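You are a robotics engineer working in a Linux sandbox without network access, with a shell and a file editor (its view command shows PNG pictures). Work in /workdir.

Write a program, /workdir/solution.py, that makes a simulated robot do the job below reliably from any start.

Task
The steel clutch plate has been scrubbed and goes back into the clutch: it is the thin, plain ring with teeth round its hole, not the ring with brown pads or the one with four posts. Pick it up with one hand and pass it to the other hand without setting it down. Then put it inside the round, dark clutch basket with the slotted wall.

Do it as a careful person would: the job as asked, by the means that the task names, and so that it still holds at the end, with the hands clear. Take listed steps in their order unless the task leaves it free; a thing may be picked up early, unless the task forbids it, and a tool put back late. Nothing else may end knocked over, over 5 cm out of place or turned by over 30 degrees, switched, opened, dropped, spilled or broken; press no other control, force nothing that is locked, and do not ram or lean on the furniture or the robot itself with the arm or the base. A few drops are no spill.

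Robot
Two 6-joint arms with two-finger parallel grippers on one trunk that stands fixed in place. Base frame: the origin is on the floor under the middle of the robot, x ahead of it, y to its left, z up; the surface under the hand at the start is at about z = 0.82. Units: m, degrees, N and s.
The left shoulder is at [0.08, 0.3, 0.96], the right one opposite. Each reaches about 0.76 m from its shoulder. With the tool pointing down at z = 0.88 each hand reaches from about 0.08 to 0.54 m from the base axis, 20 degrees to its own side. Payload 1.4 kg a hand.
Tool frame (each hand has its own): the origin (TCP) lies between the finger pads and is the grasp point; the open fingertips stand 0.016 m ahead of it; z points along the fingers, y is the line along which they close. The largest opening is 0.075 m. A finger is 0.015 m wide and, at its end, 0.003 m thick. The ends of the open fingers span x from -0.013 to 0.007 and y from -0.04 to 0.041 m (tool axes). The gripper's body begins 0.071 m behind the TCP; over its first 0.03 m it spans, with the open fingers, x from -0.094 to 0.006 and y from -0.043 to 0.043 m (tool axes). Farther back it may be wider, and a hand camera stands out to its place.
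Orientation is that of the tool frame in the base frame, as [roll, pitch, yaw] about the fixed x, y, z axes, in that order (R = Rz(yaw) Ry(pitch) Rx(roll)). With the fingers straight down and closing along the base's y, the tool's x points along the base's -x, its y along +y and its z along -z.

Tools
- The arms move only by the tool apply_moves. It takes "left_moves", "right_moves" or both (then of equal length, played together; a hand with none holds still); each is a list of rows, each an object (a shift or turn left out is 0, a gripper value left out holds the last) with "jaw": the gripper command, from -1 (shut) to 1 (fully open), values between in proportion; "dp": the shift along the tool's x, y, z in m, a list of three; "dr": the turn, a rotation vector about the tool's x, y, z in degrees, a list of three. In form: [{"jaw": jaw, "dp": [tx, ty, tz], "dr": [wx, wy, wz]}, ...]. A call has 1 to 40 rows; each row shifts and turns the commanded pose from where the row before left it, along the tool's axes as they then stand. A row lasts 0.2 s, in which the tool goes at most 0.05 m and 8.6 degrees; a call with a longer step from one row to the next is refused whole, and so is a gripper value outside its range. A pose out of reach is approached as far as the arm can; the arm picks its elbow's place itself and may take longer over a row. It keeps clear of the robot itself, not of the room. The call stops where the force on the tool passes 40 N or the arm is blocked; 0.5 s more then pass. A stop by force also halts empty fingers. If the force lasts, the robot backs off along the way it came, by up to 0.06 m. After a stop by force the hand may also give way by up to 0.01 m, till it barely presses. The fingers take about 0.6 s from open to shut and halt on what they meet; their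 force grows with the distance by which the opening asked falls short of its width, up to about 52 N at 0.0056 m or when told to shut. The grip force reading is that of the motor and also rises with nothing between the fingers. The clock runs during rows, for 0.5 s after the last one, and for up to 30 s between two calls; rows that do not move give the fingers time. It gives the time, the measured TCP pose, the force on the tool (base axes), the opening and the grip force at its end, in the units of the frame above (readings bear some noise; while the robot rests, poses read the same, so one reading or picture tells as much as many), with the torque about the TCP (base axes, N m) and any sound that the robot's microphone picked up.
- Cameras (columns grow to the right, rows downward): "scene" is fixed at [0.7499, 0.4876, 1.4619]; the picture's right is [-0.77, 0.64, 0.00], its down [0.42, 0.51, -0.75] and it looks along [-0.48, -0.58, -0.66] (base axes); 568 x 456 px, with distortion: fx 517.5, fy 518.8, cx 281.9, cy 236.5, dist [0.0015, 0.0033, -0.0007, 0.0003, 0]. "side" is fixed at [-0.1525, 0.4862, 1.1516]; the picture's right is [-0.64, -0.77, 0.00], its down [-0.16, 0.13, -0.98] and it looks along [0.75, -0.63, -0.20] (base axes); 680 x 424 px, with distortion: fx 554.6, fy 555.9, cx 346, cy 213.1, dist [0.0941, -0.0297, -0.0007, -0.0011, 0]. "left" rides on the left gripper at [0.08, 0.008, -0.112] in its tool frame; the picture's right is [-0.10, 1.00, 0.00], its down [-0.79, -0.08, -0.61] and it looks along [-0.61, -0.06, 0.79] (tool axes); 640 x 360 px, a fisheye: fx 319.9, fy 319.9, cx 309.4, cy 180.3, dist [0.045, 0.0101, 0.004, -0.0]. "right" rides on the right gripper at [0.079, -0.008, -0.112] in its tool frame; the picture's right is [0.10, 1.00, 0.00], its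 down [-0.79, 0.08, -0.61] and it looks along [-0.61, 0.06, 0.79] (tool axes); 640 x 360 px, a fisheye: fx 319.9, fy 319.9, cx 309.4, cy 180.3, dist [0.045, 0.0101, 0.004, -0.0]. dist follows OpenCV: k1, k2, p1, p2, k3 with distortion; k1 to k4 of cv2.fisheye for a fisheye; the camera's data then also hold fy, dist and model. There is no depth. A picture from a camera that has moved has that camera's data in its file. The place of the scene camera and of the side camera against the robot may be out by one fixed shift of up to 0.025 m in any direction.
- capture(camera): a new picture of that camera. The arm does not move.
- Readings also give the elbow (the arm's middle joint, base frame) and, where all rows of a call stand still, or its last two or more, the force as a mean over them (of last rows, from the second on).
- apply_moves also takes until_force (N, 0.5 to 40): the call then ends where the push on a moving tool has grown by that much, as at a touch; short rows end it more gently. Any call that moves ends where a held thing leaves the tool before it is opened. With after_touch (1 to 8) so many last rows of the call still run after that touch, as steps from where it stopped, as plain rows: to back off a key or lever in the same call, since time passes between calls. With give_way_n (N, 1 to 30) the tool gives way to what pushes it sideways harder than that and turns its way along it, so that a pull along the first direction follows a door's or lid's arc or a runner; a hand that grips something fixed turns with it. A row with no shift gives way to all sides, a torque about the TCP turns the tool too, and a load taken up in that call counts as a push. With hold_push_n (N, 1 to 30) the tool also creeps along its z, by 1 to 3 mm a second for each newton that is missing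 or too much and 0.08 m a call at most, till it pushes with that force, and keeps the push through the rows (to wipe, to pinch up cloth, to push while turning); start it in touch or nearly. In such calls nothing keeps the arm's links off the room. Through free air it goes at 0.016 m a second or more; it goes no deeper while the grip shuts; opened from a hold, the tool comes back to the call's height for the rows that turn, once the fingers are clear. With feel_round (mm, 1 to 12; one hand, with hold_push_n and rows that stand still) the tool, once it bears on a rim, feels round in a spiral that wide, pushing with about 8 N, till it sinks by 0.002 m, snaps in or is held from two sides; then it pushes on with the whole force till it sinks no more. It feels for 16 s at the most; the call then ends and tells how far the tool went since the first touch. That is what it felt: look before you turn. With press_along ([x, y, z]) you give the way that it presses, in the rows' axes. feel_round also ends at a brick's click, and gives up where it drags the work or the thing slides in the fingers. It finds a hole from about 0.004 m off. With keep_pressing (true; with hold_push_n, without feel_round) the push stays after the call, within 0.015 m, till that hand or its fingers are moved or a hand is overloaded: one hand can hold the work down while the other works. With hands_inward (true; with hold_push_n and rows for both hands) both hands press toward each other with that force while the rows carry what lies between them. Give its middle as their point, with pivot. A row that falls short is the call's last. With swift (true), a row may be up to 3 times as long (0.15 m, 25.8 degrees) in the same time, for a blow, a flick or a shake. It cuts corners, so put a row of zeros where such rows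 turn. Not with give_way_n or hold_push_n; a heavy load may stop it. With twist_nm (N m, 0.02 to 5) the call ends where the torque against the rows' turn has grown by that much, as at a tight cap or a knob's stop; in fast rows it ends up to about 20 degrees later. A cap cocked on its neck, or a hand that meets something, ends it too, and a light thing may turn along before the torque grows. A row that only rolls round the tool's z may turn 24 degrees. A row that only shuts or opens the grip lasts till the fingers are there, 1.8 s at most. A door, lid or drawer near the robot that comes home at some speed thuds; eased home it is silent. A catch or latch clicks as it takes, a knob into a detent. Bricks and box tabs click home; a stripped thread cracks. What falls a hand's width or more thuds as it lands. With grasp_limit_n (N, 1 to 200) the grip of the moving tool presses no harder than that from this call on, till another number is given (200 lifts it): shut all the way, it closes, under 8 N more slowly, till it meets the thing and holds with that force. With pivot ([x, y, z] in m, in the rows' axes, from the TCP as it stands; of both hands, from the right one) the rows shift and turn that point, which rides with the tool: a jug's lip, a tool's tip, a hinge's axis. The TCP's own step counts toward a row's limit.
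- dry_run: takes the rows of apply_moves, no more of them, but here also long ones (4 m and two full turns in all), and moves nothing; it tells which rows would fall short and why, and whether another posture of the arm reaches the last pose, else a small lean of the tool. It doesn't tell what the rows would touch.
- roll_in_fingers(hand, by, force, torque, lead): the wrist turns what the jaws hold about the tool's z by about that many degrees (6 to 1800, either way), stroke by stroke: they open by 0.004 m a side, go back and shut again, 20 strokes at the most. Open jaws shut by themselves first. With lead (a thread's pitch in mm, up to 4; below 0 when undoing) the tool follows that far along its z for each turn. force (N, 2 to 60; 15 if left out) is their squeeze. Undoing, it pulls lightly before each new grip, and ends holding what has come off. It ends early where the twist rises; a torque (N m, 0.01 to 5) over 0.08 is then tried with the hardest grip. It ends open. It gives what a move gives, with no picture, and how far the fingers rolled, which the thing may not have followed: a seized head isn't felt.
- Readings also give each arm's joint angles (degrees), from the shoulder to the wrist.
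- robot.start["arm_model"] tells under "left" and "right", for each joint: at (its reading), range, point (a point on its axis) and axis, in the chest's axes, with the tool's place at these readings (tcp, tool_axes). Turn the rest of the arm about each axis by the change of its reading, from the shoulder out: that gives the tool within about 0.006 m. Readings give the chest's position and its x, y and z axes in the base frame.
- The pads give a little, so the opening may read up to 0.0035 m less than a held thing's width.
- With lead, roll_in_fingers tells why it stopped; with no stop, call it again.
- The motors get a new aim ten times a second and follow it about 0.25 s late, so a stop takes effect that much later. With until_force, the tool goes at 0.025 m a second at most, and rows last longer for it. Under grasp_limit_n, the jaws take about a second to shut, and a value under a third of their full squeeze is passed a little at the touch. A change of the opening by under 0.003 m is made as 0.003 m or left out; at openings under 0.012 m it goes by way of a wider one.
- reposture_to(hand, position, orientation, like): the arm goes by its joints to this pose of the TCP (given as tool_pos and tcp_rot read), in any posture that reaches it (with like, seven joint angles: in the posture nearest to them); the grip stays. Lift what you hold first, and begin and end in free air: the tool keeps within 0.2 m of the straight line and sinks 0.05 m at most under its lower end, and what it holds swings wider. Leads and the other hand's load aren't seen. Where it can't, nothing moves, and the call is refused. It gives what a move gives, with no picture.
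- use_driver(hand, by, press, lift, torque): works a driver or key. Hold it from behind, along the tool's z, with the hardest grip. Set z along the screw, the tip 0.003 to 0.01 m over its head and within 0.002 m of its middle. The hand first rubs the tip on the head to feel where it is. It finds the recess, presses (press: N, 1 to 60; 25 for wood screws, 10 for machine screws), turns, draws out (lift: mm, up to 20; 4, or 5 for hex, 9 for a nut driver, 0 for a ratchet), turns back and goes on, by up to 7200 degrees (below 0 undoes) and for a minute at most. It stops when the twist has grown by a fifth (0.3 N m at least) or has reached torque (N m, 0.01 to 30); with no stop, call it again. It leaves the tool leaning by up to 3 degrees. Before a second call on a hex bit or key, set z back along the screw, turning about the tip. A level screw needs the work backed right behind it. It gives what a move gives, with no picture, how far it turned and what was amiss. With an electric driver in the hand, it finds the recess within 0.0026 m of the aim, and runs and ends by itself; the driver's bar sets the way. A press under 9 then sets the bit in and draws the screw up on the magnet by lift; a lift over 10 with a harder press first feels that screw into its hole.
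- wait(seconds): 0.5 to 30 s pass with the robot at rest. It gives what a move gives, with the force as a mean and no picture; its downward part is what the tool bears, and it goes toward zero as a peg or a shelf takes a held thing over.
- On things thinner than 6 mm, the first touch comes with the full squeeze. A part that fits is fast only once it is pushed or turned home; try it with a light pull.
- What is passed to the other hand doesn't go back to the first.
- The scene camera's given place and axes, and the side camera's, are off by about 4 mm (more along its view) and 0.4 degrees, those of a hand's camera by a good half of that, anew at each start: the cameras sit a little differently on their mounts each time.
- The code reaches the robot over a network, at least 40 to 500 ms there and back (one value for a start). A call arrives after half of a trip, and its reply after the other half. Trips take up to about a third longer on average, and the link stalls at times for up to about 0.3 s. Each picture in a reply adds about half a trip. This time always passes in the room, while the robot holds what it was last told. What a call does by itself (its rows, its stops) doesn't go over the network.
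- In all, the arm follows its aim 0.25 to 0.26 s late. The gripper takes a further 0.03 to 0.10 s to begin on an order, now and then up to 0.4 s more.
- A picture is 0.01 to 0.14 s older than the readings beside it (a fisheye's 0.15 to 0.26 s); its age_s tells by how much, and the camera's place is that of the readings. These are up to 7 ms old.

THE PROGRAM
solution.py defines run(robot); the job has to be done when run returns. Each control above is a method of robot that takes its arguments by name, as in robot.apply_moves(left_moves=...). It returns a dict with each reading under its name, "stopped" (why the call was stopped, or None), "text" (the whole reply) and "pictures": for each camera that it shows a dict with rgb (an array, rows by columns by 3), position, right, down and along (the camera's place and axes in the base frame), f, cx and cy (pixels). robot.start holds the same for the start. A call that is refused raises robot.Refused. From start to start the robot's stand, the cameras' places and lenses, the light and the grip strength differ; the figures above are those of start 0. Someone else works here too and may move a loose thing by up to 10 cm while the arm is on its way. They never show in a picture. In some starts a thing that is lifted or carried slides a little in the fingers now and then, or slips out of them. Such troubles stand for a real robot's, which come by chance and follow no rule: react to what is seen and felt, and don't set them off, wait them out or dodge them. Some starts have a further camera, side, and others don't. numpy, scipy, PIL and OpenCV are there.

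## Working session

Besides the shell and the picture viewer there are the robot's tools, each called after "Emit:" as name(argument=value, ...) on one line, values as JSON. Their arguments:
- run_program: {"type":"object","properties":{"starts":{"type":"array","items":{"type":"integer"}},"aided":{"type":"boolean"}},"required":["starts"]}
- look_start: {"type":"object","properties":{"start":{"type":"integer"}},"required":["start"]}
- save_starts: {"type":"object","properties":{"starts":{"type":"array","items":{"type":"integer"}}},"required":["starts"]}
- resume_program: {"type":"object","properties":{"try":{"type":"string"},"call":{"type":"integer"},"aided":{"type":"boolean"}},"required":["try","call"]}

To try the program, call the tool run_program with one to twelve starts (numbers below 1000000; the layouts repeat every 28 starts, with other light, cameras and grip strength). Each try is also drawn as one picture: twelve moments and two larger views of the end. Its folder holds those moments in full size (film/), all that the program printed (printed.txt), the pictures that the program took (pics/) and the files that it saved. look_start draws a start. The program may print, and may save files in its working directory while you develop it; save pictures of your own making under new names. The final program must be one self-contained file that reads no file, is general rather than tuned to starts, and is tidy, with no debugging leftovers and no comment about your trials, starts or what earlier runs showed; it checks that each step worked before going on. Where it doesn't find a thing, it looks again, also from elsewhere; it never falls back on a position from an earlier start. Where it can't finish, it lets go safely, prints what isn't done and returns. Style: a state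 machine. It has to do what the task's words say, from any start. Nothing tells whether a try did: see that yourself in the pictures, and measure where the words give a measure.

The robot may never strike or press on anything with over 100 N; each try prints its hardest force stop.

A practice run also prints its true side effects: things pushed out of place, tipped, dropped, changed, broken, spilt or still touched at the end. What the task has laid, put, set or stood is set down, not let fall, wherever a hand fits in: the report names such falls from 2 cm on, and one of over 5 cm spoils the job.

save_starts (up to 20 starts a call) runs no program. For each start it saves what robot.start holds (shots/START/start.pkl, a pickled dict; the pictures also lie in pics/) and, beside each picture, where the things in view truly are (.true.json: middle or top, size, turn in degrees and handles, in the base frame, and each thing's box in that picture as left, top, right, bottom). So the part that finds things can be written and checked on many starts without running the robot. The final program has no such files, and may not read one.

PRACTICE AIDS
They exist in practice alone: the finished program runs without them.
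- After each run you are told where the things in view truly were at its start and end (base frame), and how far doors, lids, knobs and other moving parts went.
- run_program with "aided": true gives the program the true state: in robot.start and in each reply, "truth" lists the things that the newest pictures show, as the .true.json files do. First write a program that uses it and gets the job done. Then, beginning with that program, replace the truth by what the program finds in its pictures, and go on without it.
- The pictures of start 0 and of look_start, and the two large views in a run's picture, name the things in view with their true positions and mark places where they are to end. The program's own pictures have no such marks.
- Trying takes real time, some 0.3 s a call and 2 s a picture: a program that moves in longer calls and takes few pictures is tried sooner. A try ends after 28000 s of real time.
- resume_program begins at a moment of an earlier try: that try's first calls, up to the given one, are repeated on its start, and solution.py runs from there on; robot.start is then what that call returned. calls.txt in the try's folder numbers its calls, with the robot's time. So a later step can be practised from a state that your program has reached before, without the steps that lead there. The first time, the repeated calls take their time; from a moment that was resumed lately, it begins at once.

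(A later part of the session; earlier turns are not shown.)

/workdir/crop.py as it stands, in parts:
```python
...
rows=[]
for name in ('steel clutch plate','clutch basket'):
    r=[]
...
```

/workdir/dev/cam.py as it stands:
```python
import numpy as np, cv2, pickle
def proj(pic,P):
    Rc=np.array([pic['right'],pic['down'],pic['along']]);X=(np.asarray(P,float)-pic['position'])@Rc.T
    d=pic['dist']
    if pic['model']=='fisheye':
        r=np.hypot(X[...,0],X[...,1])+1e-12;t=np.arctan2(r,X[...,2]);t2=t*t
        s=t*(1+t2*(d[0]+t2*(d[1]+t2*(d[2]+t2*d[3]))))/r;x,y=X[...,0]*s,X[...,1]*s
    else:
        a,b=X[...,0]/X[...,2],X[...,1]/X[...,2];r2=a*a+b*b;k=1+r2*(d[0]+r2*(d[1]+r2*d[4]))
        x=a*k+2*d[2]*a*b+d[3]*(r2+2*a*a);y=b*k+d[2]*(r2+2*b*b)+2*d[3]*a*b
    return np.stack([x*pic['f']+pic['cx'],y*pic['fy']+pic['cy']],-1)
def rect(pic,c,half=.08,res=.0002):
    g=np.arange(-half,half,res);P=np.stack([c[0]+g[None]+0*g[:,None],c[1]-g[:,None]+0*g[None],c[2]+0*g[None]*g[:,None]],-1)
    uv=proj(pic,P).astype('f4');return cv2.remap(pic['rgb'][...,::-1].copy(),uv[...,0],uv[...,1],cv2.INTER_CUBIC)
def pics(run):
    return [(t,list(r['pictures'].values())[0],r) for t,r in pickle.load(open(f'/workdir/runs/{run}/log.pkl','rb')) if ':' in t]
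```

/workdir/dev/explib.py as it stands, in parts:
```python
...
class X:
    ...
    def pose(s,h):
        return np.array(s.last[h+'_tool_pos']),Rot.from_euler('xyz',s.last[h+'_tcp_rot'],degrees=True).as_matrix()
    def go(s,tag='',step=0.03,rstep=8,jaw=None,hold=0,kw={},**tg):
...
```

View /tmp/a.png

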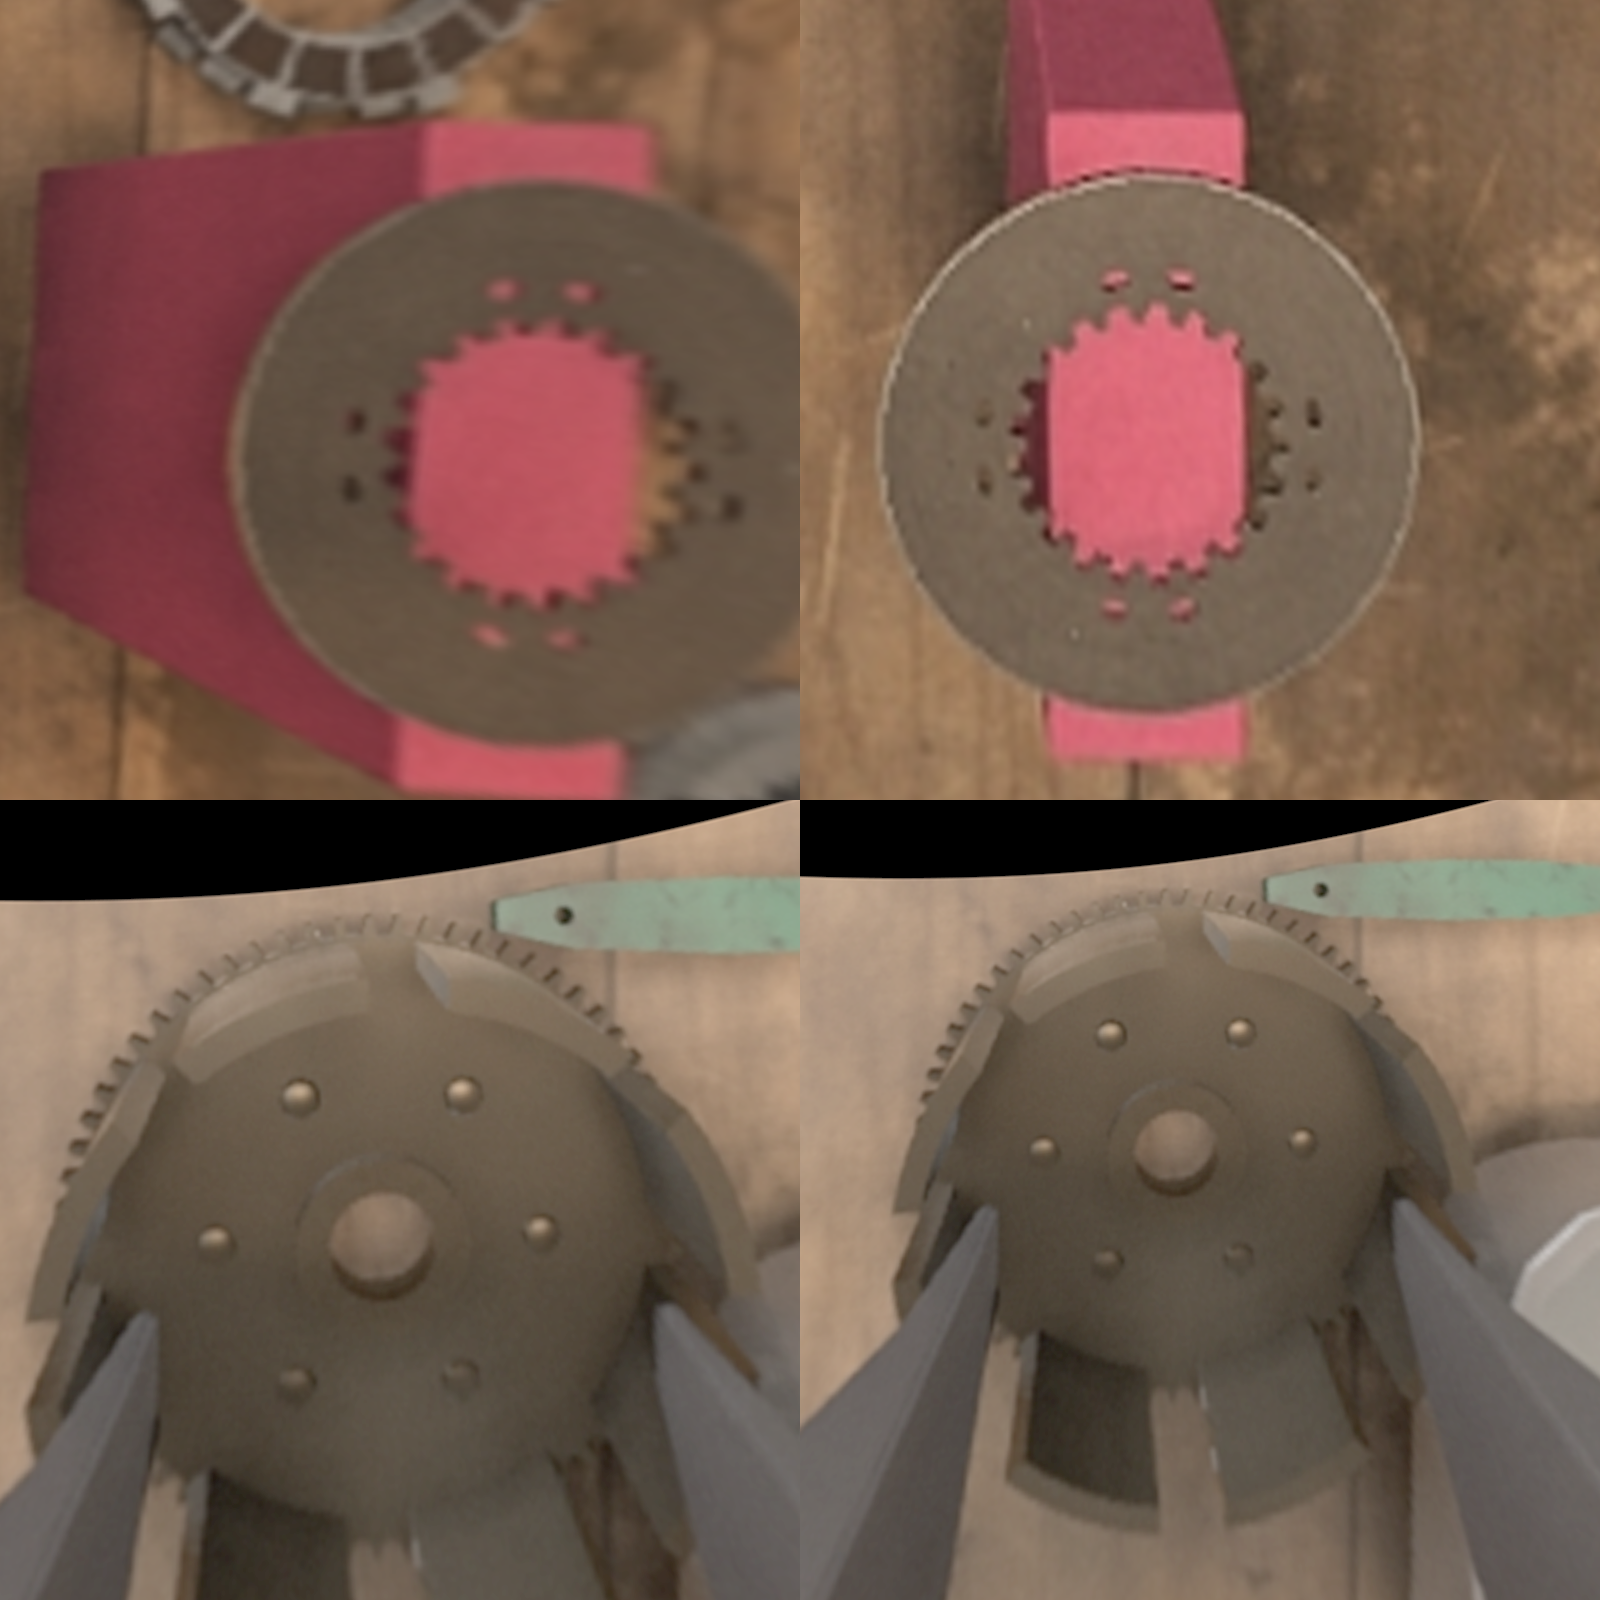

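View /tmp/b.png

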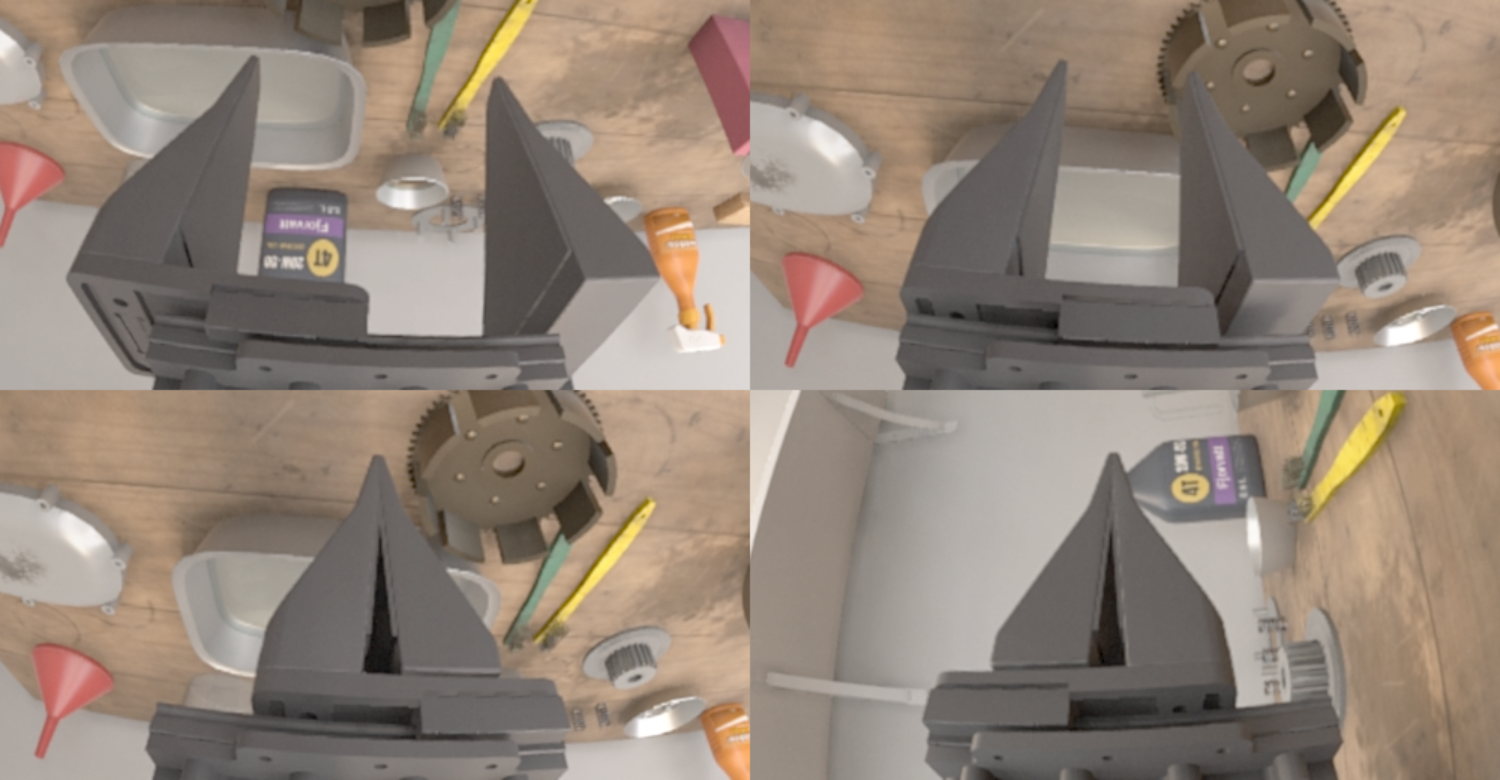

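```bash
cd /workdir/dev; cat > vis.py <<'E'
import cv2
import numpy as np
from scipy.spatial.transform import Rotation

# ---------------------------------------------------------------- geometry

UP = np.array([0.0, 0.0, 1.0])


def unit(v):
    v = np.asarray(v, float)
    return v / (np.linalg.norm(v, axis=-1, keepdims=True) + 1e-12)


def turn(axis, degrees):
    return Rotation.from_rotvec(unit(axis) * np.radians(degrees)).as_matrix()


def rotvec(R):
    return Rotation.from_matrix(R).as_rotvec()


def heading(degrees):
    a = np.radians(degrees)
    return np.stack([np.cos(a), np.sin(a), np.zeros_like(a)], -1)


def axes_from(z, y):
    """The right-handed axes whose z is given and whose y is nearest to y."""
    z = unit(z)
    y = unit(np.asarray(y, float) - z * np.dot(y, z))
    return np.column_stack([np.cross(y, z), y, z])


def angle_between(a, b):
    return np.degrees(np.arccos(np.clip(np.dot(unit(a), unit(b)), -1, 1)))


class Pose:
    def __init__(self, p=(0, 0, 0), R=np.eye(3)):
        self.p = np.array(p, float)
        self.R = np.array(R, float)

    x = property(lambda self: self.R[:, 0])
    y = property(lambda self: self.R[:, 1])
    z = property(lambda self: self.R[:, 2])

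    def __matmul__(self, other):
        return Pose(self.p + self.R @ other.p, self.R @ other.R)

    def __call__(self, points):
        return np.asarray(points, float) @ self.R.T + self.p

    def inv(self):
        return Pose(-self.R.T @ self.p, self.R.T)

    def shifted(self, d):
        return Pose(self.p + d, self.R)

    def toward(self, other, share):
        step = Rotation.from_rotvec(rotvec(self.R.T @ other.R) * share).as_matrix()
        return Pose(self.p + (other.p - self.p) * share, self.R @ step)

    def gap(self, other):
        """Distance (m) and angle (degrees) to another pose."""
        return (np.linalg.norm(other.p - self.p),
                np.degrees(np.linalg.norm(rotvec(self.R.T @ other.R))))


# ---------------------------------------------------------------- pictures

def sample(image, uv):
    flat = np.asarray(uv, np.float32).reshape(-1, uv.shape[-2], 2)
    out = cv2.remap(image, flat, None, cv2.INTER_LINEAR)
    return out.reshape(uv.shape[:-1] + image.shape[2:])


class View:
    """One picture with its camera, prepared for matching edges."""

    def __init__(self, picture):
        self.data = picture
        self.eye = np.array(picture["position"], float)
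        self.axes = np.array([picture[k] for k in ("right", "down", "along")], float)
        level = np.log(picture["rgb"].astype(np.float32) + 20)
        red, green, blue = cv2.split(level)
        colour = cv2.merge([(red + green + blue) / 3, red - green, 0.7 * (green - blue)])
        self.colour = cv2.GaussianBlur(colour, (0, 0), 0.7)
        self.slope_u = cv2.Sobel(self.colour, cv2.CV_32F, 1, 0) / 8
        self.slope_v = cv2.Sobel(self.colour, cv2.CV_32F, 0, 1) / 8
        steep = np.sqrt((self.slope_u ** 2 + self.slope_v ** 2).sum(2))
        self.grain = max(0.008, float(np.percentile(steep, 35)))
        self.free = np.zeros(steep.shape, np.float32)
        self.free[3:-3, 3:-3] = 1

    def project(self, points):
        cam = (points - self.eye) @ self.axes.T
        k = self.data.get("dist", np.zeros(5))
        if self.data.get("model") == "fisheye":
            r = np.hypot(cam[..., 0], cam[..., 1]) + 1e-12
            t = np.minimum(np.arctan2(r, cam[..., 2]), 1.7)
            t2 = t * t
            s = t * (1 + t2 * (k[0] + t2 * (k[1] + t2 * (k[2] + t2 * k[3])))) / r
            u, v = cam[..., 0] * s, cam[..., 1] * s
        else:
            depth = np.maximum(cam[..., 2], 1e-3)
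            a, b = cam[..., 0] / depth, cam[..., 1] / depth
            r2 = np.minimum(a * a + b * b, 1.0)
            s = 1 + r2 * (k[0] + r2 * (k[1] + r2 * k[4]))
            u = a * s + 2 * k[2] * a * b + k[3] * (r2 + 2 * a * a)
            v = b * s + 2 * k[3] * a * b + k[2] * (r2 + 2 * b * b)
        fy = self.data.get("fy", self.data["f"])
        uv = np.stack([u * self.data["f"] + self.data["cx"], v * fy + self.data["cy"]], -1)
        return np.clip(uv, -2000, 3000)

    def hide(self, points, margin=3):
        """Leaves the convex outline of these points out of all matching."""
        outline = cv2.convexHull(np.round(self.project(points)).astype(np.int32))
        cv2.fillConvexPoly(self.free, outline, 0)
        cv2.polylines(self.free, [outline], True, 0, 2 * margin)

    def shows(self, uv):
        return sample(self.free, uv) > 0.99

    def edge_strength(self, uv, normal):
        """How clearly (0 to 1) an edge with this normal passes at uv, and its plain slope."""
        du, dv = sample(self.slope_u, uv), sample(self.slope_v, uv)
        nu, nv = normal[..., :1], normal[..., 1:]
        across = ((du * nu + dv * nv) ** 2).sum(-1)
        along = ((du * nv - dv * nu) ** 2).sum(-1)
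        clear = np.maximum(across - 3 * along, 0) / (across + along + (2.5 * self.grain) ** 2)
        return clear * self.shows(uv), across


def ring_kernel(radius, cell, width):
    n = int((radius + 3 * width) / cell) + 1
    y, x = np.mgrid[-n:n + 1, -n:n + 1] * cell
    weight = np.exp(-0.5 * ((np.hypot(x, y) - radius) / width) ** 2)
    weight /= weight.sum()
    twice = 2 * np.arctan2(y, x)
    return [(weight * f(twice)).astype(np.float32) for f in (np.cos, np.sin)]


def ring_votes(view, plane, half, rings, cell):
    """For each point of a plane, how well edges in the picture circle it."""
    reach = max(radius for radius, _ in rings) + 0.004
    pad = int(reach / cell) + 1
    nx, ny = (int(h / cell) + pad for h in half)
    y, x = np.mgrid[-ny:ny + 1, -nx:nx + 1] * cell
    uv = view.project(plane(np.stack([x, y, np.zeros_like(x)], -1)))
    du, dv = sample(view.slope_u, uv), sample(view.slope_v, uv)
    by_y, by_x = np.gradient(uv.astype(np.float32), axis=(0, 1))
    gx = du * by_x[..., :1] + dv * by_x[..., 1:]
    gy = du * by_y[..., :1] + dv * by_y[..., 1:]
    xx, yy, xy = (gx * gx).sum(-1), (gy * gy).sum(-1), (gx * gy).sum(-1)
    steep = (du * du + dv * dv).sum(-1)
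    gain = view.shows(uv) * steep / (steep + (2.5 * view.grain) ** 2) / (xx + yy + 1e-12)
    parts = [(gain * part).astype(np.float32) for part in (xx - yy, 2 * xy)]
    votes = 0
    for radius, weight in rings:
        for part, kernel in zip(parts, ring_kernel(radius, cell, cell)):
            votes = votes + weight * cv2.filter2D(part, -1, kernel)
    inner = (slice(pad, -pad), slice(pad, -pad))
    return votes[inner], x[inner], y[inner]


def ring_candidates(view, shape, guess, half, heights, count, cell):
    """The likeliest places of a round shape, within half of a guess and at these heights over it."""
    found = []
    for height in heights:
        votes = 0
        for level, rings in shape.RINGS:
            layer, x, y = ring_votes(view, guess.shifted(guess.z * (height + level)), half, rings, cell)
            votes = votes + layer
        peaks = np.argwhere(votes == cv2.dilate(votes, np.ones((7, 7), np.uint8)))
        for row, col in sorted(peaks, key=lambda rc: -votes[rc[0], rc[1]])[:count]:
            found.append((votes[row, col], guess((x[row, col], y[row, col], height))))
    kept = []
    for _, place in sorted(found, key=lambda item: -item[0]):
        ray = unit(place - view.eye)
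        alike = sum(np.linalg.norm(np.cross(ray, other - place)) < 0.008 for other in kept)
        if alike < 2:
            kept.append(place)
    return [Pose(place, guess.R) for place in kept[:count]]


def edge_points(view, shape, pose):
    """The shape's edges that the picture can show: points, pixels and normals in the picture."""
    points, tangents = shape.edges(pose.inv()(view.eye))
    points, tangents = pose(points), tangents @ pose.R.T
    uv = view.project(points)
    run = unit(view.project(points + 1e-4 * tangents) - uv)
    keep = view.shows(uv)
    return points[keep], uv[keep], np.stack([run[:, 1], -run[:, 0]], -1)[keep], keep.mean()


def fit_edges(view, shape, pose, lean, widths=(4.0, 2.5, 1.5, 1.0, 0.8)):
    """Draws a pose onto the picture's edges; lean (degrees) is how far its axis may be off."""
    first = pose
    stiffness = np.diag([0.03 ** -2] * 3 + [np.radians(lean) ** -2] * 2 + [0.1 ** -2])
    for width in widths:
        points, uv, normal, _ = edge_points(view, shape, pose)
        if len(points) < 20:
            break
        offsets = np.arange(-3 * width - 1, 3 * width + 1.1, 0.33)
        clear, slope = view.edge_strength(uv[:, None] + offsets[:, None] * normal[:, None], normal[:, None])
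        crest = (slope >= np.roll(slope, 1, 1)) & (slope > np.roll(slope, -1, 1))
        crest[:, [0, -1]] = False
        clear = clear * crest * np.sqrt(slope / (slope.max(1, keepdims=True) + 1e-12))
        moves = list(np.eye(3)) + [np.cross(axis, points - pose.p) for axis in pose.R.T]
        J = np.stack([((view.project(points + 1e-5 * m) - uv) * normal).sum(1) / 1e-5 for m in moves], 1)
        drift = np.r_[pose.p - first.p, pose.R.T @ np.cross(first.z, pose.z)]
        step = np.zeros(6)
        for _ in range(8):
            pull = clear * np.exp(-0.5 * ((offsets - (J @ step)[:, None]) / width) ** 2)
            total = pull.sum(1)
            weight = 0.2 * total / (total + 0.15) / width ** 2
            aim = pull @ offsets / (total + 1e-9)
            step = np.linalg.solve(J.T @ (J * weight[:, None]) + stiffness,
                                   J.T @ (weight * aim) - stiffness @ drift)
        pose = Pose(pose.p + step[:3], pose.R @ Rotation.from_rotvec(step[3:]).as_matrix())
    return pose


def edge_support(view, shape, pose):
    """The share of the shape's shown edges that the picture bears out, and the share shown."""
    points, uv, normal, shown = edge_points(view, shape, pose)
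    if len(points) < 20:
        return 0.0, 0.0
    offsets = np.array([-0.7, 0.0, 0.7])
    clear, _ = view.edge_strength(uv[:, None] + offsets[:, None] * normal[:, None], normal[:, None])
    return float(clear.max(1).mean()), float(shown)


def circle(radius, level, degrees):
    out = heading(np.asarray(degrees, float))
    return out * radius + UP * level, np.cross(UP, out)


def joined(pieces):
    return tuple(np.concatenate(part) for part in zip(*pieces))
E
cat > dbg.py <<'E'
import sys,pickle,json,glob,time
import numpy as np,cv2
np.set_printoptions(precision=4,suppress=True,linewidth=170)
def draw(view,items,scale=2,gamma=.7,mask=True,edge_points=None):
    im=(255*(view.data['rgb'][...,::-1]/255.)**gamma).astype('u1')
    if mask: im[view.free<.5]=im[view.free<.5]*np.array([1,.6,.6])
    im=cv2.resize(im,None,fx=scale,fy=scale,interpolation=cv2.INTER_CUBIC)
    for shape,pose,col in items:
        for u in edge_points(view,shape,pose)[1]: cv2.circle(im,tuple(np.round(((u+.5)*scale-.5)*8).astype(int).tolist()),6,col,-1,cv2.LINE_AA,3)
    return im
def sheet(ims,cols,path='/tmp/a.png'):
    h=max(i.shape[0] for i in ims);w=max(i.shape[1] for i in ims)
    ims=[cv2.copyMakeBorder(i,0,h-i.shape[0],0,w-i.shape[1],0) for i in ims]
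    ims+=[np.zeros_like(ims[0])]*(-len(ims)%cols)
    cv2.imwrite(path,np.vstack([np.hstack(ims[i:i+cols]) for i in range(0,len(ims),cols)]))
def truth(s):
    th={}
    for f in glob.glob(f'/workdir/shots/{s}/pics/*.true.json'):
        for t in json.load(open(f))['things']:
            if 'centre' in t: th[t['name']]=np.array(t['centre'])
    return th
def start(s): return pickle.load(open(f'/workdir/shots/{s}/start.pkl','rb'))
E
cat > t1.py <<'E'
from vis import *
from dbg import *
class C:
    RINGS=[(0,[(.054,1)])]
    @staticmethod
    def edges(eye): return circle(.054,0,np.arange(0,360,3))
acc=[];g=np.arange(-.07,.07,.0002);X,Y=np.meshgrid(g,-g)
for s in range(28):
    v=View(start(s)['pictures']['scene']);c=truth(s)['steel clutch plate']
    p=ring_candidates(v,C,Pose(c),(.04,.04),[-.02,0,.02],1,.0012)[0]
    p=fit_edges(v,C,p,.3,(2,1.5,1,.8));sup=edge_support(v,C,p)
    print(s,((p.p-c)*1000).round(1),np.round(sup,2),round(v.grain,4))
    if sup[0]>.55: acc.append(sample(v.data['rgb'].astype('f4'),v.project(p(np.stack([X,Y,0*X],-1)))))
a=np.mean(acc,0)[...,::-1].astype('u1')
acc=[];g=np.arange(-.07,.07,.0002)
cv2.imwrite('/tmp/a.png',a)
E
python3 t1.py | paste - -; python3 - <<'E'
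import sys; sys.path.insert(0,'/workdir/dev')
from cam import *
from scipy.optimize import least_squares
pic=dict(position=np.array([.079,-.008,-.112]),f=319.9,fy=319.9,cx=309.4,cy=180.3,dist=[.045,.0101,.004,0],model='fisheye',right=np.array([.1,.995,0]),down=np.array([-.79,.08,-.61]),along=np.array([-.61,.06,.79]))
for name,o,c,sg in [('tip+',(391,152),(312,143),1),('sh+',(490,263),(387,260),1),('base+',(499,283),(393,288),1),('tip-',(229,138),(312,143),-1),('sh-',(128,232),(244,243),-1),('base-',(108,278),(231,281),-1)]:
    r=least_squares(lambda x:np.r_[proj(pic,x+[0,sg*.0375,0])-o,proj(pic,x)-c],[0,0,0.]);print(name,r.x.round(4),r.fun.round(1))
E
```

```text
0 [-17.8   2.9   3.1] [0.75 1.  ] 0.0106	1 [-1.9 11.8 -9.6] [0.73 1.  ] 0.0084
2 [-4.6 -2.5  2.6] [0.76 1.  ] 0.015	3 [-38.8  51.6  43.1] [0.44 1.  ] 0.008
4 [ 12.5 -12.9  16.1] [0.87 1.  ] 0.0109	5 [ 12.2 -10.6  -6.5] [0.85 1.  ] 0.0109
6 [-49.8  74.   68.3] [0.51 1.  ] 0.008	7 [ 4.3 16.9 -1.3] [0.72 1.  ] 0.0144
8 [-0.7 -5.7  4.6] [0.74 1.  ] 0.0121	9 [-20.7  11.2   7.2] [0.64 1.  ] 0.0155
10 [-9.4  8.  -2.1] [0.88 1.  ] 0.0103	11 [ 17.7 -17.3  -0.5] [0.85 1.  ] 0.0114
12 [-18.9   6.8  13.6] [0.61 1.  ] 0.0142	13 [11.4 -4.6 -0.1] [0.78 1.  ] 0.0128
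14 [-9.5 -8.9  0.6] [0.82 1.  ] 0.0118	15 [ -8.1 -10.7  -1.9] [0.66 1.  ] 0.0155
16 [  1.7 -17.3   6. ] [0.85 1.  ] 0.0101	17 [12.4 -8.4  5.4] [0.9 1. ] 0.0102
18 [ 0.8  7.7 11.7] [0.71 1.  ] 0.0132	19 [14.1  6.8 -2.2] [0.88 1.  ] 0.0099
20 [-4.2 14.5 11.4] [0.59 1.  ] 0.0133	21 [ 0.3 -6.7 -8. ] [0.7 1. ] 0.0104
22 [16.9 -4.7 -2.7] [0.64 1.  ] 0.0188	23 [11.9 11.  -6.8] [0.85 1.  ] 0.0125
24 [  5.3 -18.6  -4.6] [0.54 1.  ] 0.008	25 [-11.5   2.5   1. ] [0.85 1.  ] 0.0116
26 [  3.2  27.8 -15.1] [0.68 1.  ] 0.0121	27 [ 7.   3.3 -4.6] [0.82 1.  ] 0.0142
tip+ [0.0042 0.0007 0.0134] [ 0.1 -0.7 -0.1  0.7]
sh+ [ 0.0054  0.023  -0.0527] [-0.  -1.1 -0.   1. ]
base+ [ 0.004   0.0239 -0.0612] [ 0.1  1.5  0.  -1.3]
tip- [0.0053 0.0005 0.0114] [ 0.1 -0.8 -0.1  0.8]
sh- [ 0.0064 -0.0201 -0.0504] [ 0.1 -1.1 -0.1  1. ]
base- [ 0.0025 -0.0223 -0.0636] [ 1.3 -7.3 -0.7  6.9]
```

View /tmp/a.png

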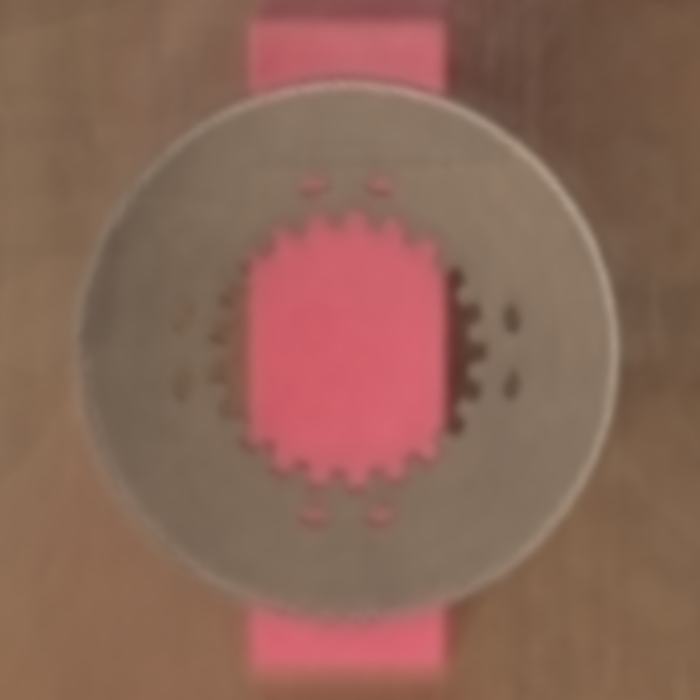

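```bash
cd /workdir/dev; cat > shapes.py <<'E'
from vis import *


class Plate:
    """The steel plate: a flat ring with teeth round its hole. Origin in its middle, z its axis."""
    RADIUS, TOOTH_TIP, TOOTH_ROOT, TEETH, THICKNESS = 0.054, 0.0242, 0.0275, 21, 0.002
    RINGS = [(0.0, [(RADIUS, 1.0), (0.026, 0.5)])]

    @classmethod
    def edges(cls, eye):
        points, tangents = circle(cls.RADIUS, 0.0, np.arange(0, 360, 2.5))
        facing = ((eye - points)[:, :2] * points[:, :2]).sum(1) > 0
        points[:, 2] = np.sign(eye[2]) * np.where(facing, -0.5, 0.5) * cls.THICKNESS
        return points, tangents


class Basket:
    """The clutch basket: a toothed base with a slotted wall. Origin under its middle, a slot on x."""
    INNER, OUTER, GEAR, BORE = 0.0575, 0.062, 0.067, 0.010
    FLOOR, BOSS, HEIGHT, SLOTS, SLOT_ANGLE = 0.005, 0.008, 0.040, 8, 12.5
    RINGS = [(0.005, [(0.010, 0.7), (0.064, 0.6)]), (HEIGHT, [(0.060, 1.0)])]

    @classmethod
    def edges(cls, eye):
        pitch = 360 / cls.SLOTS
        slots = np.arange(cls.SLOTS)[:, None] * pitch
        walls = (slots + np.linspace(cls.SLOT_ANGLE / 2 + 2, pitch - cls.SLOT_ANGLE / 2 - 2, 9)).ravel()
        sides = (slots + np.array([-0.5, 0.5]) * cls.SLOT_ANGLE).ravel()
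        pieces = [circle(cls.INNER, cls.HEIGHT, walls), circle(cls.OUTER, cls.HEIGHT, walls),
                  circle(cls.INNER, cls.FLOOR, walls[::2]), circle(cls.BORE, cls.BOSS, np.arange(0, 360, 12))]
        for level in np.linspace(cls.FLOOR + 0.004, cls.HEIGHT - 0.003, 6):
            for radius in (cls.INNER, cls.OUTER):
                points, _ = circle(radius, level, sides)
                pieces.append((points, np.tile(UP, (len(sides), 1))))
        points, tangents = joined(pieces)
        seen = ~cls.behind_wall(points, eye)
        return points[seen], tangents[seen]

    @classmethod
    def behind_wall(cls, points, eye):
        way = points[:, None] + unit(eye - points)[:, None] * np.arange(0.001, 0.1, 0.0015)[:, None]
        radius = np.hypot(way[..., 0], way[..., 1])
        pitch = 360 / cls.SLOTS
        from_slot = np.abs((np.degrees(np.arctan2(way[..., 1], way[..., 0])) + pitch / 2) % pitch - pitch / 2)
        return ((radius > cls.INNER + 0.0002) & (radius < cls.OUTER - 0.0002)
                & (way[..., 2] < cls.HEIGHT) & (from_slot > cls.SLOT_ANGLE / 2 + 0.2)).any(1)


FINGER = np.array([(0.007, -0.001, 0.016), (0.007, 0.003, 0.016), (-0.006, -0.001, 0.016),
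                   (0.007, 0.023, -0.052), (0.007, 0.025, -0.065), (0.007, -0.001, -0.065),
                   (-0.020, -0.001, -0.005), (-0.075, -0.001, -0.060), (-0.075, 0.025, -0.065)])
RAIL = np.array([(x, y, z) for x in (-0.094, 0.008) for y in (-0.046, 0.046) for z in (-0.058, -0.100)])


def hide_gripper(view, tool, opening):
    for side in (-1, 1):
        view.hide(tool((FINGER + (0, opening / 2, 0)) * (1, side, 1)))
    view.hide(tool(RAIL))
E
cat > t2.py <<'E'
from shapes import *
from dbg import *
from cam import pics
D={t:p for t,p,r in pics('004_start0')}
def tool_of(pic,hand):
    ref=start(0);rp=ref['pictures'][hand];T=Pose(ref[hand+'_tool_pos'],Rotation.from_euler('xyz',ref[hand+'_tcp_rot'],degrees=True).as_matrix())
    C=lambda p:Pose(p['position'],np.array([p['right'],p['down'],p['along']]).T)
    return C(pic)@C(rp).inv()@T
V=[]
for k in ('s:right','b2:right','b3:right','b3r:right'):
    v=View(D[k]);hide_gripper(v,tool_of(D[k],'right'),.075);V.append(v)
for s in (2,4,7,18,14,5): V.append(View(start(s)['pictures']['scene']))
G=[[.48,-.15,.82]]*4+[truth(s)['clutch basket']-[0,0,.02] for s in (2,4,7,18,14,5)]
P=[]
for i,(v,g) in enumerate(zip(V,G)):
    t=time.time();c=ring_candidates(v,Basket,Pose(g),(.05,.05),[-.015,0,.015],2,.002);t1=time.time()-t
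    best=max(((edge_support(v,Basket,p),p) for p in [fit_edges(v,Basket,Pose(q.p,turn(UP,a)),4 if i<4 else .4) for q in c for a in (0,15,30)]),key=lambda x:x[0][0])
    p=best[1];P.append(p);print(i,np.round(best[0],2),((p.p-g)*1000).round(1),np.degrees(rotvec(p.R)).round(1),[((q.p-g)*1000).round(0) for q in c],round(t1,2),round(time.time()-t,2))
def tot():
    out=[]
    for i,(v,p) in enumerate(zip(V,P)):
        q=fit_edges(v,Basket,p,4 if i<4 else .4,(1.5,1,.8));pts,uv,n,_=edge_points(v,Basket,q)
        c,sl=v.edge_strength(uv,n);out.append(np.mean(np.sqrt(c*np.sqrt(sl)/v.grain)))
    return np.mean(out[:4]).round(3),np.mean(out[4:]).round(3)
for name,d in (('INNER',.0005),('BORE',.0005),('BOSS',.001),('FLOOR',.001),('SLOT_ANGLE',.7),('OUTER',.0005)):
    x=getattr(Basket,name);r=[]
    for k in (-2,-1,0,1,2): setattr(Basket,name,x+k*d);r.append((round(x+k*d,4),*map(float,tot())))
    setattr(Basket,name,x);print(name,r)
sheet([draw(v,[(Basket,p,(0,255,0))],scale=1.5,edge_points=edge_points) for v,p in zip(V[:4],P)],2)
E
python3 t2.py
```

```text
0 [0.74 1.  ] [ -7.8 -10.4 -12.9] [-1.6  4.7  0.3] [array([ -6., -10., -15.]), array([-20., -12.,   0.])] 0.03 0.15
1 [0.75 0.89] [-0.4 -5.6 -4.4] [-0.9  5.2 -0.4] [array([  4.,  -4., -15.]), array([-4., -8.,  0.])] 0.03 0.14
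2 [0.72 0.88] [-0.6 -5.  -2.6] [-1.2  5.5  0.1] [array([  6.,  -4., -15.]), array([-2., -6.,  0.])] 0.04 0.15
3 [0.65 0.82] [ -3.9 -12.1  -7.2] [ 0.   4.5 -0.7] [array([ -4., -16., -15.]), array([-4., -6.,  0.])] 0.03 0.14
4 [0.68 1.  ] [-7.  -2.9 -1.4] [ 0.1 -0.  -0.8] [array([  2., -16.,  15.]), array([-6., -8.,  0.])] 0.03 0.14
5 [0.66 0.97] [10.4 -0.5 -5.2] [-0.   0.1  0. ] [array([12., -6., 15.]), array([  8.,   2., -15.])] 0.03 0.14
6 [0.7 1. ] [ 4.8 15.9 -5.1] [ 0.  -0.   0.2] [array([ 8.,  0., 15.]), array([  4.,  24., -15.])] 0.03 0.14
7 [0.61 0.99] [-1.3 15.3 -4.4] [ 0.1  0.1 45.1] [array([ -4.,  18., -15.]), array([ 0., 14.,  0.])] 0.03 0.14
8 [0.68 1.  ] [-9.8 -7.8  2.9] [-0.   0.1 -0.2] [array([-10.,   8.,  15.]), array([-10.,  -8.,   0.])] 0.03 0.14
9 [0.74 1.  ] [15.5 -7.1 -2. ] [ 0.   0.  -0.2] [array([22., 14., 15.]), array([18., -2.,  0.])] 0.03 0.14
INNER [(0.0565, 2.6, 2.677), (0.057, 2.53, 2.676), (0.0575, 2.315, 2.655), (0.058, 2.084, 2.599), (0.0585, 1.91, 2.579)]
BORE [(0.009, 2.237, 2.552), (0.0095, 2.236, 2.597), (0.01, 2.315, 2.655), (0.0105, 2.393, 2.71), (0.011, 2.42, 2.737)]
BOSS [(0.006, 2.319, 2.527), (0.007, 2.3, 2.613), (0.008, 2.315, 2.655), (0.009, 2.326, 2.676), (0.01, 2.335, 2.684)]
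FLOOR [(0.003, 2.278, 2.621), (0.004, 2.314, 2.646), (0.005, 2.315, 2.655), (0.006, 2.291, 2.651), (0.007, 2.257, 2.642)]
SLOT_ANGLE [(11.1, 2.096, 2.526), (11.8, 2.224, 2.604), (12.5, 2.315, 2.655), (13.2, 2.367, 2.668), (13.9, 2.354, 2.67)]
OUTER [(0.061, 1.937, 2.579), (0.0615, 2.114, 2.608), (0.062, 2.315, 2.655), (0.0625, 2.515, 2.672), (0.063, 2.589, 2.672)]
```

View /tmp/a.png

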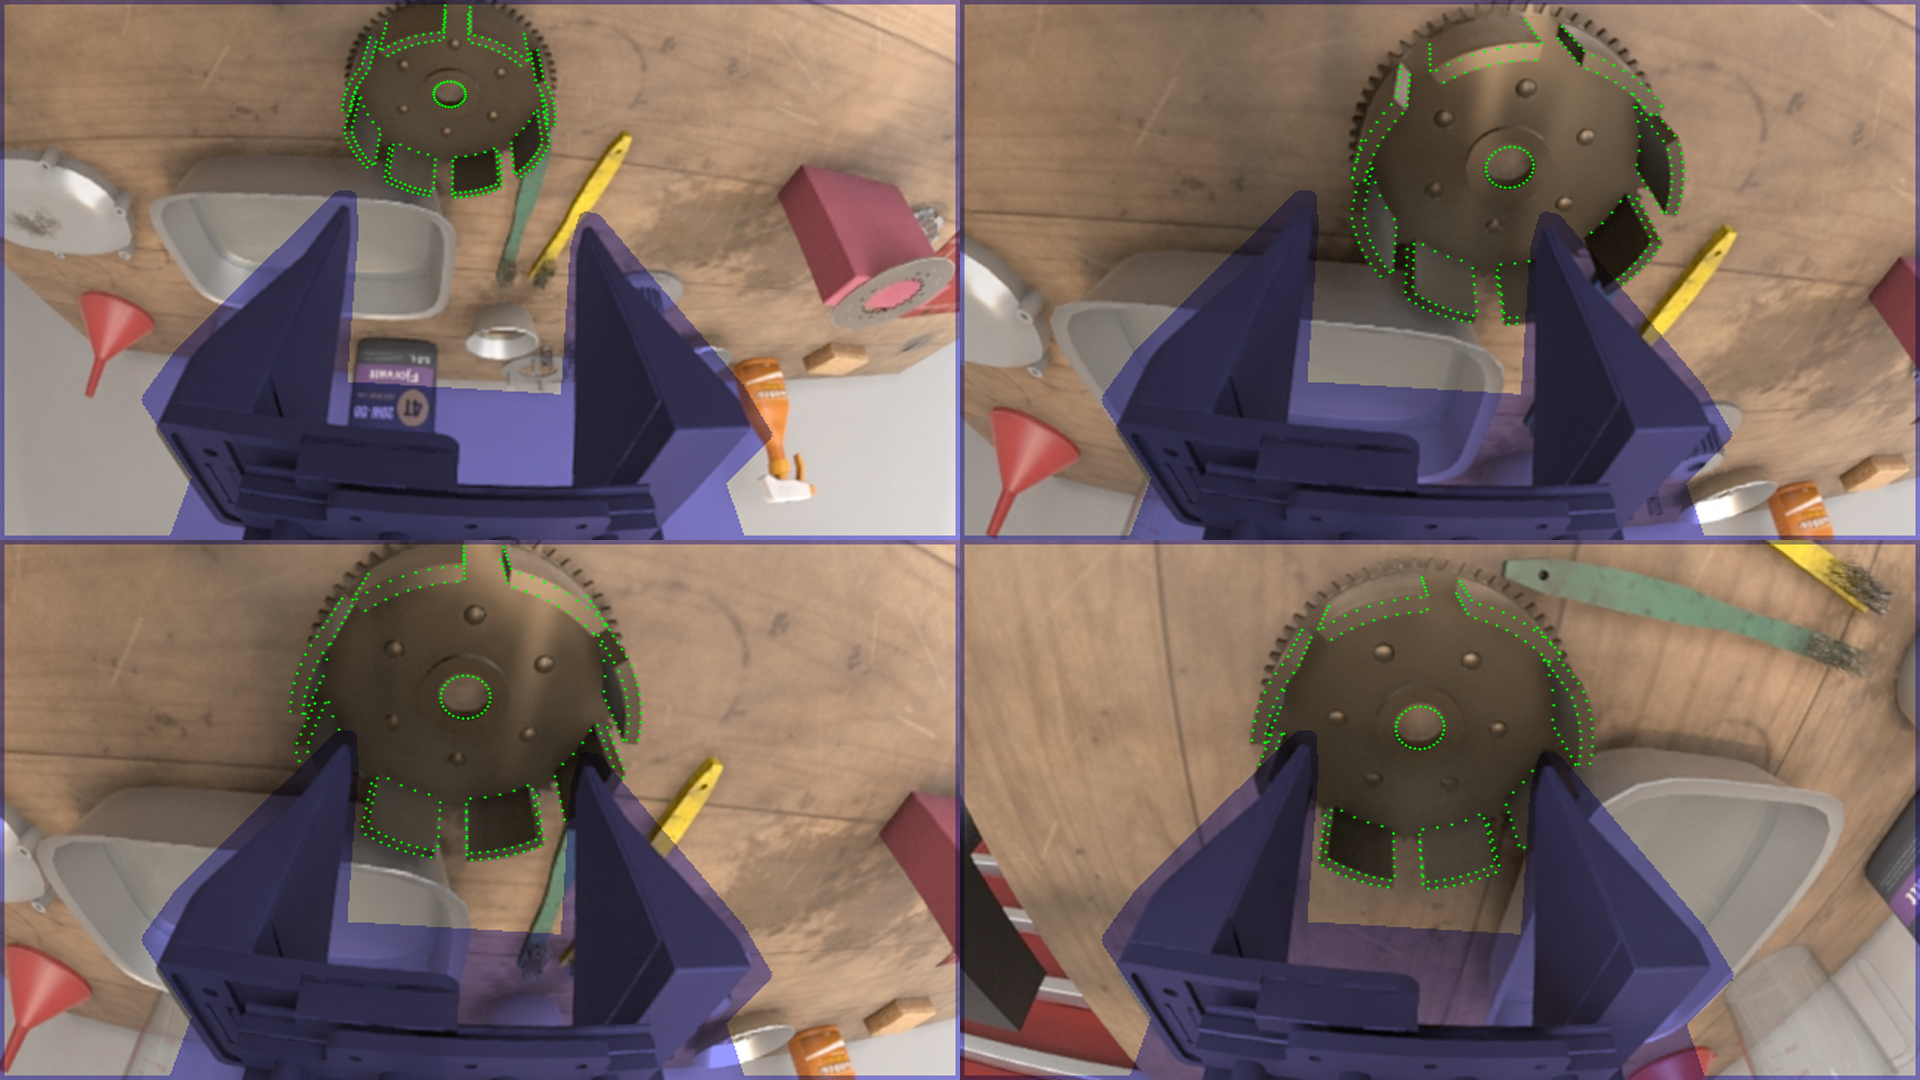

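```bash
cd /workdir/dev; cat > t3.py <<'E'
exec(open('t2.py').read().split("for name,d in")[0].replace("print(i,","(i,"))
Basket.INNER=.056;Basket.BORE=.011;Basket.SLOT_ANGLE=13.2
P=[fit_edges(v,Basket,p,4 if i<4 else .4,(2,1.5,1,.8)) for i,(v,p) in enumerate(zip(V,P))]
for it in range(2):
  for name,d in (('INNER',.0002),('BORE',.0002),('BOSS',.0005),('FLOOR',.0005),('SLOT_ANGLE',.3)):
    x=getattr(Basket,name);r=[]
    for k in (-2,-1,0,1,2): setattr(Basket,name,x+k*d);r.append((sum(tot()),x+k*d))
    setattr(Basket,name,max(r)[1]);print(name,max(r))
ims=[]
for i in (2,3,6,8):
    v,p=V[i],fit_edges(V[i],Basket,P[i],4 if i<4 else .4,(1.5,1,.8))
    a,r=np.meshgrid(np.arange(0,360,.2),np.arange(.072,.058,-.0001))
    for z in (.005,):
        im=sample(v.data['rgb'],v.project(p(heading(a)*r[...,None]+UP*z)))[...,::-1];im=(255*(im/255.)**.6).astype('u1');im[50,::6]=(0,255,0);ims.append(im)
sheet(ims,1)
E
python3 t3.py
```

```text
INNER (np.float64(5.42), 0.0564)
BORE (np.float64(5.42), 0.011)
BOSS (np.float64(5.42), 0.008)
FLOOR (np.float64(5.443), 0.006)
SLOT_ANGLE (np.float64(5.452999999999999), 13.5)
INNER (np.float64(5.452999999999999), 0.0564)
BORE (np.float64(5.455), 0.0112)
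BOSS (np.float64(5.455), 0.008)
FLOOR (np.float64(5.455), 0.006)
SLOT_ANGLE (np.float64(5.455), 13.5)
```

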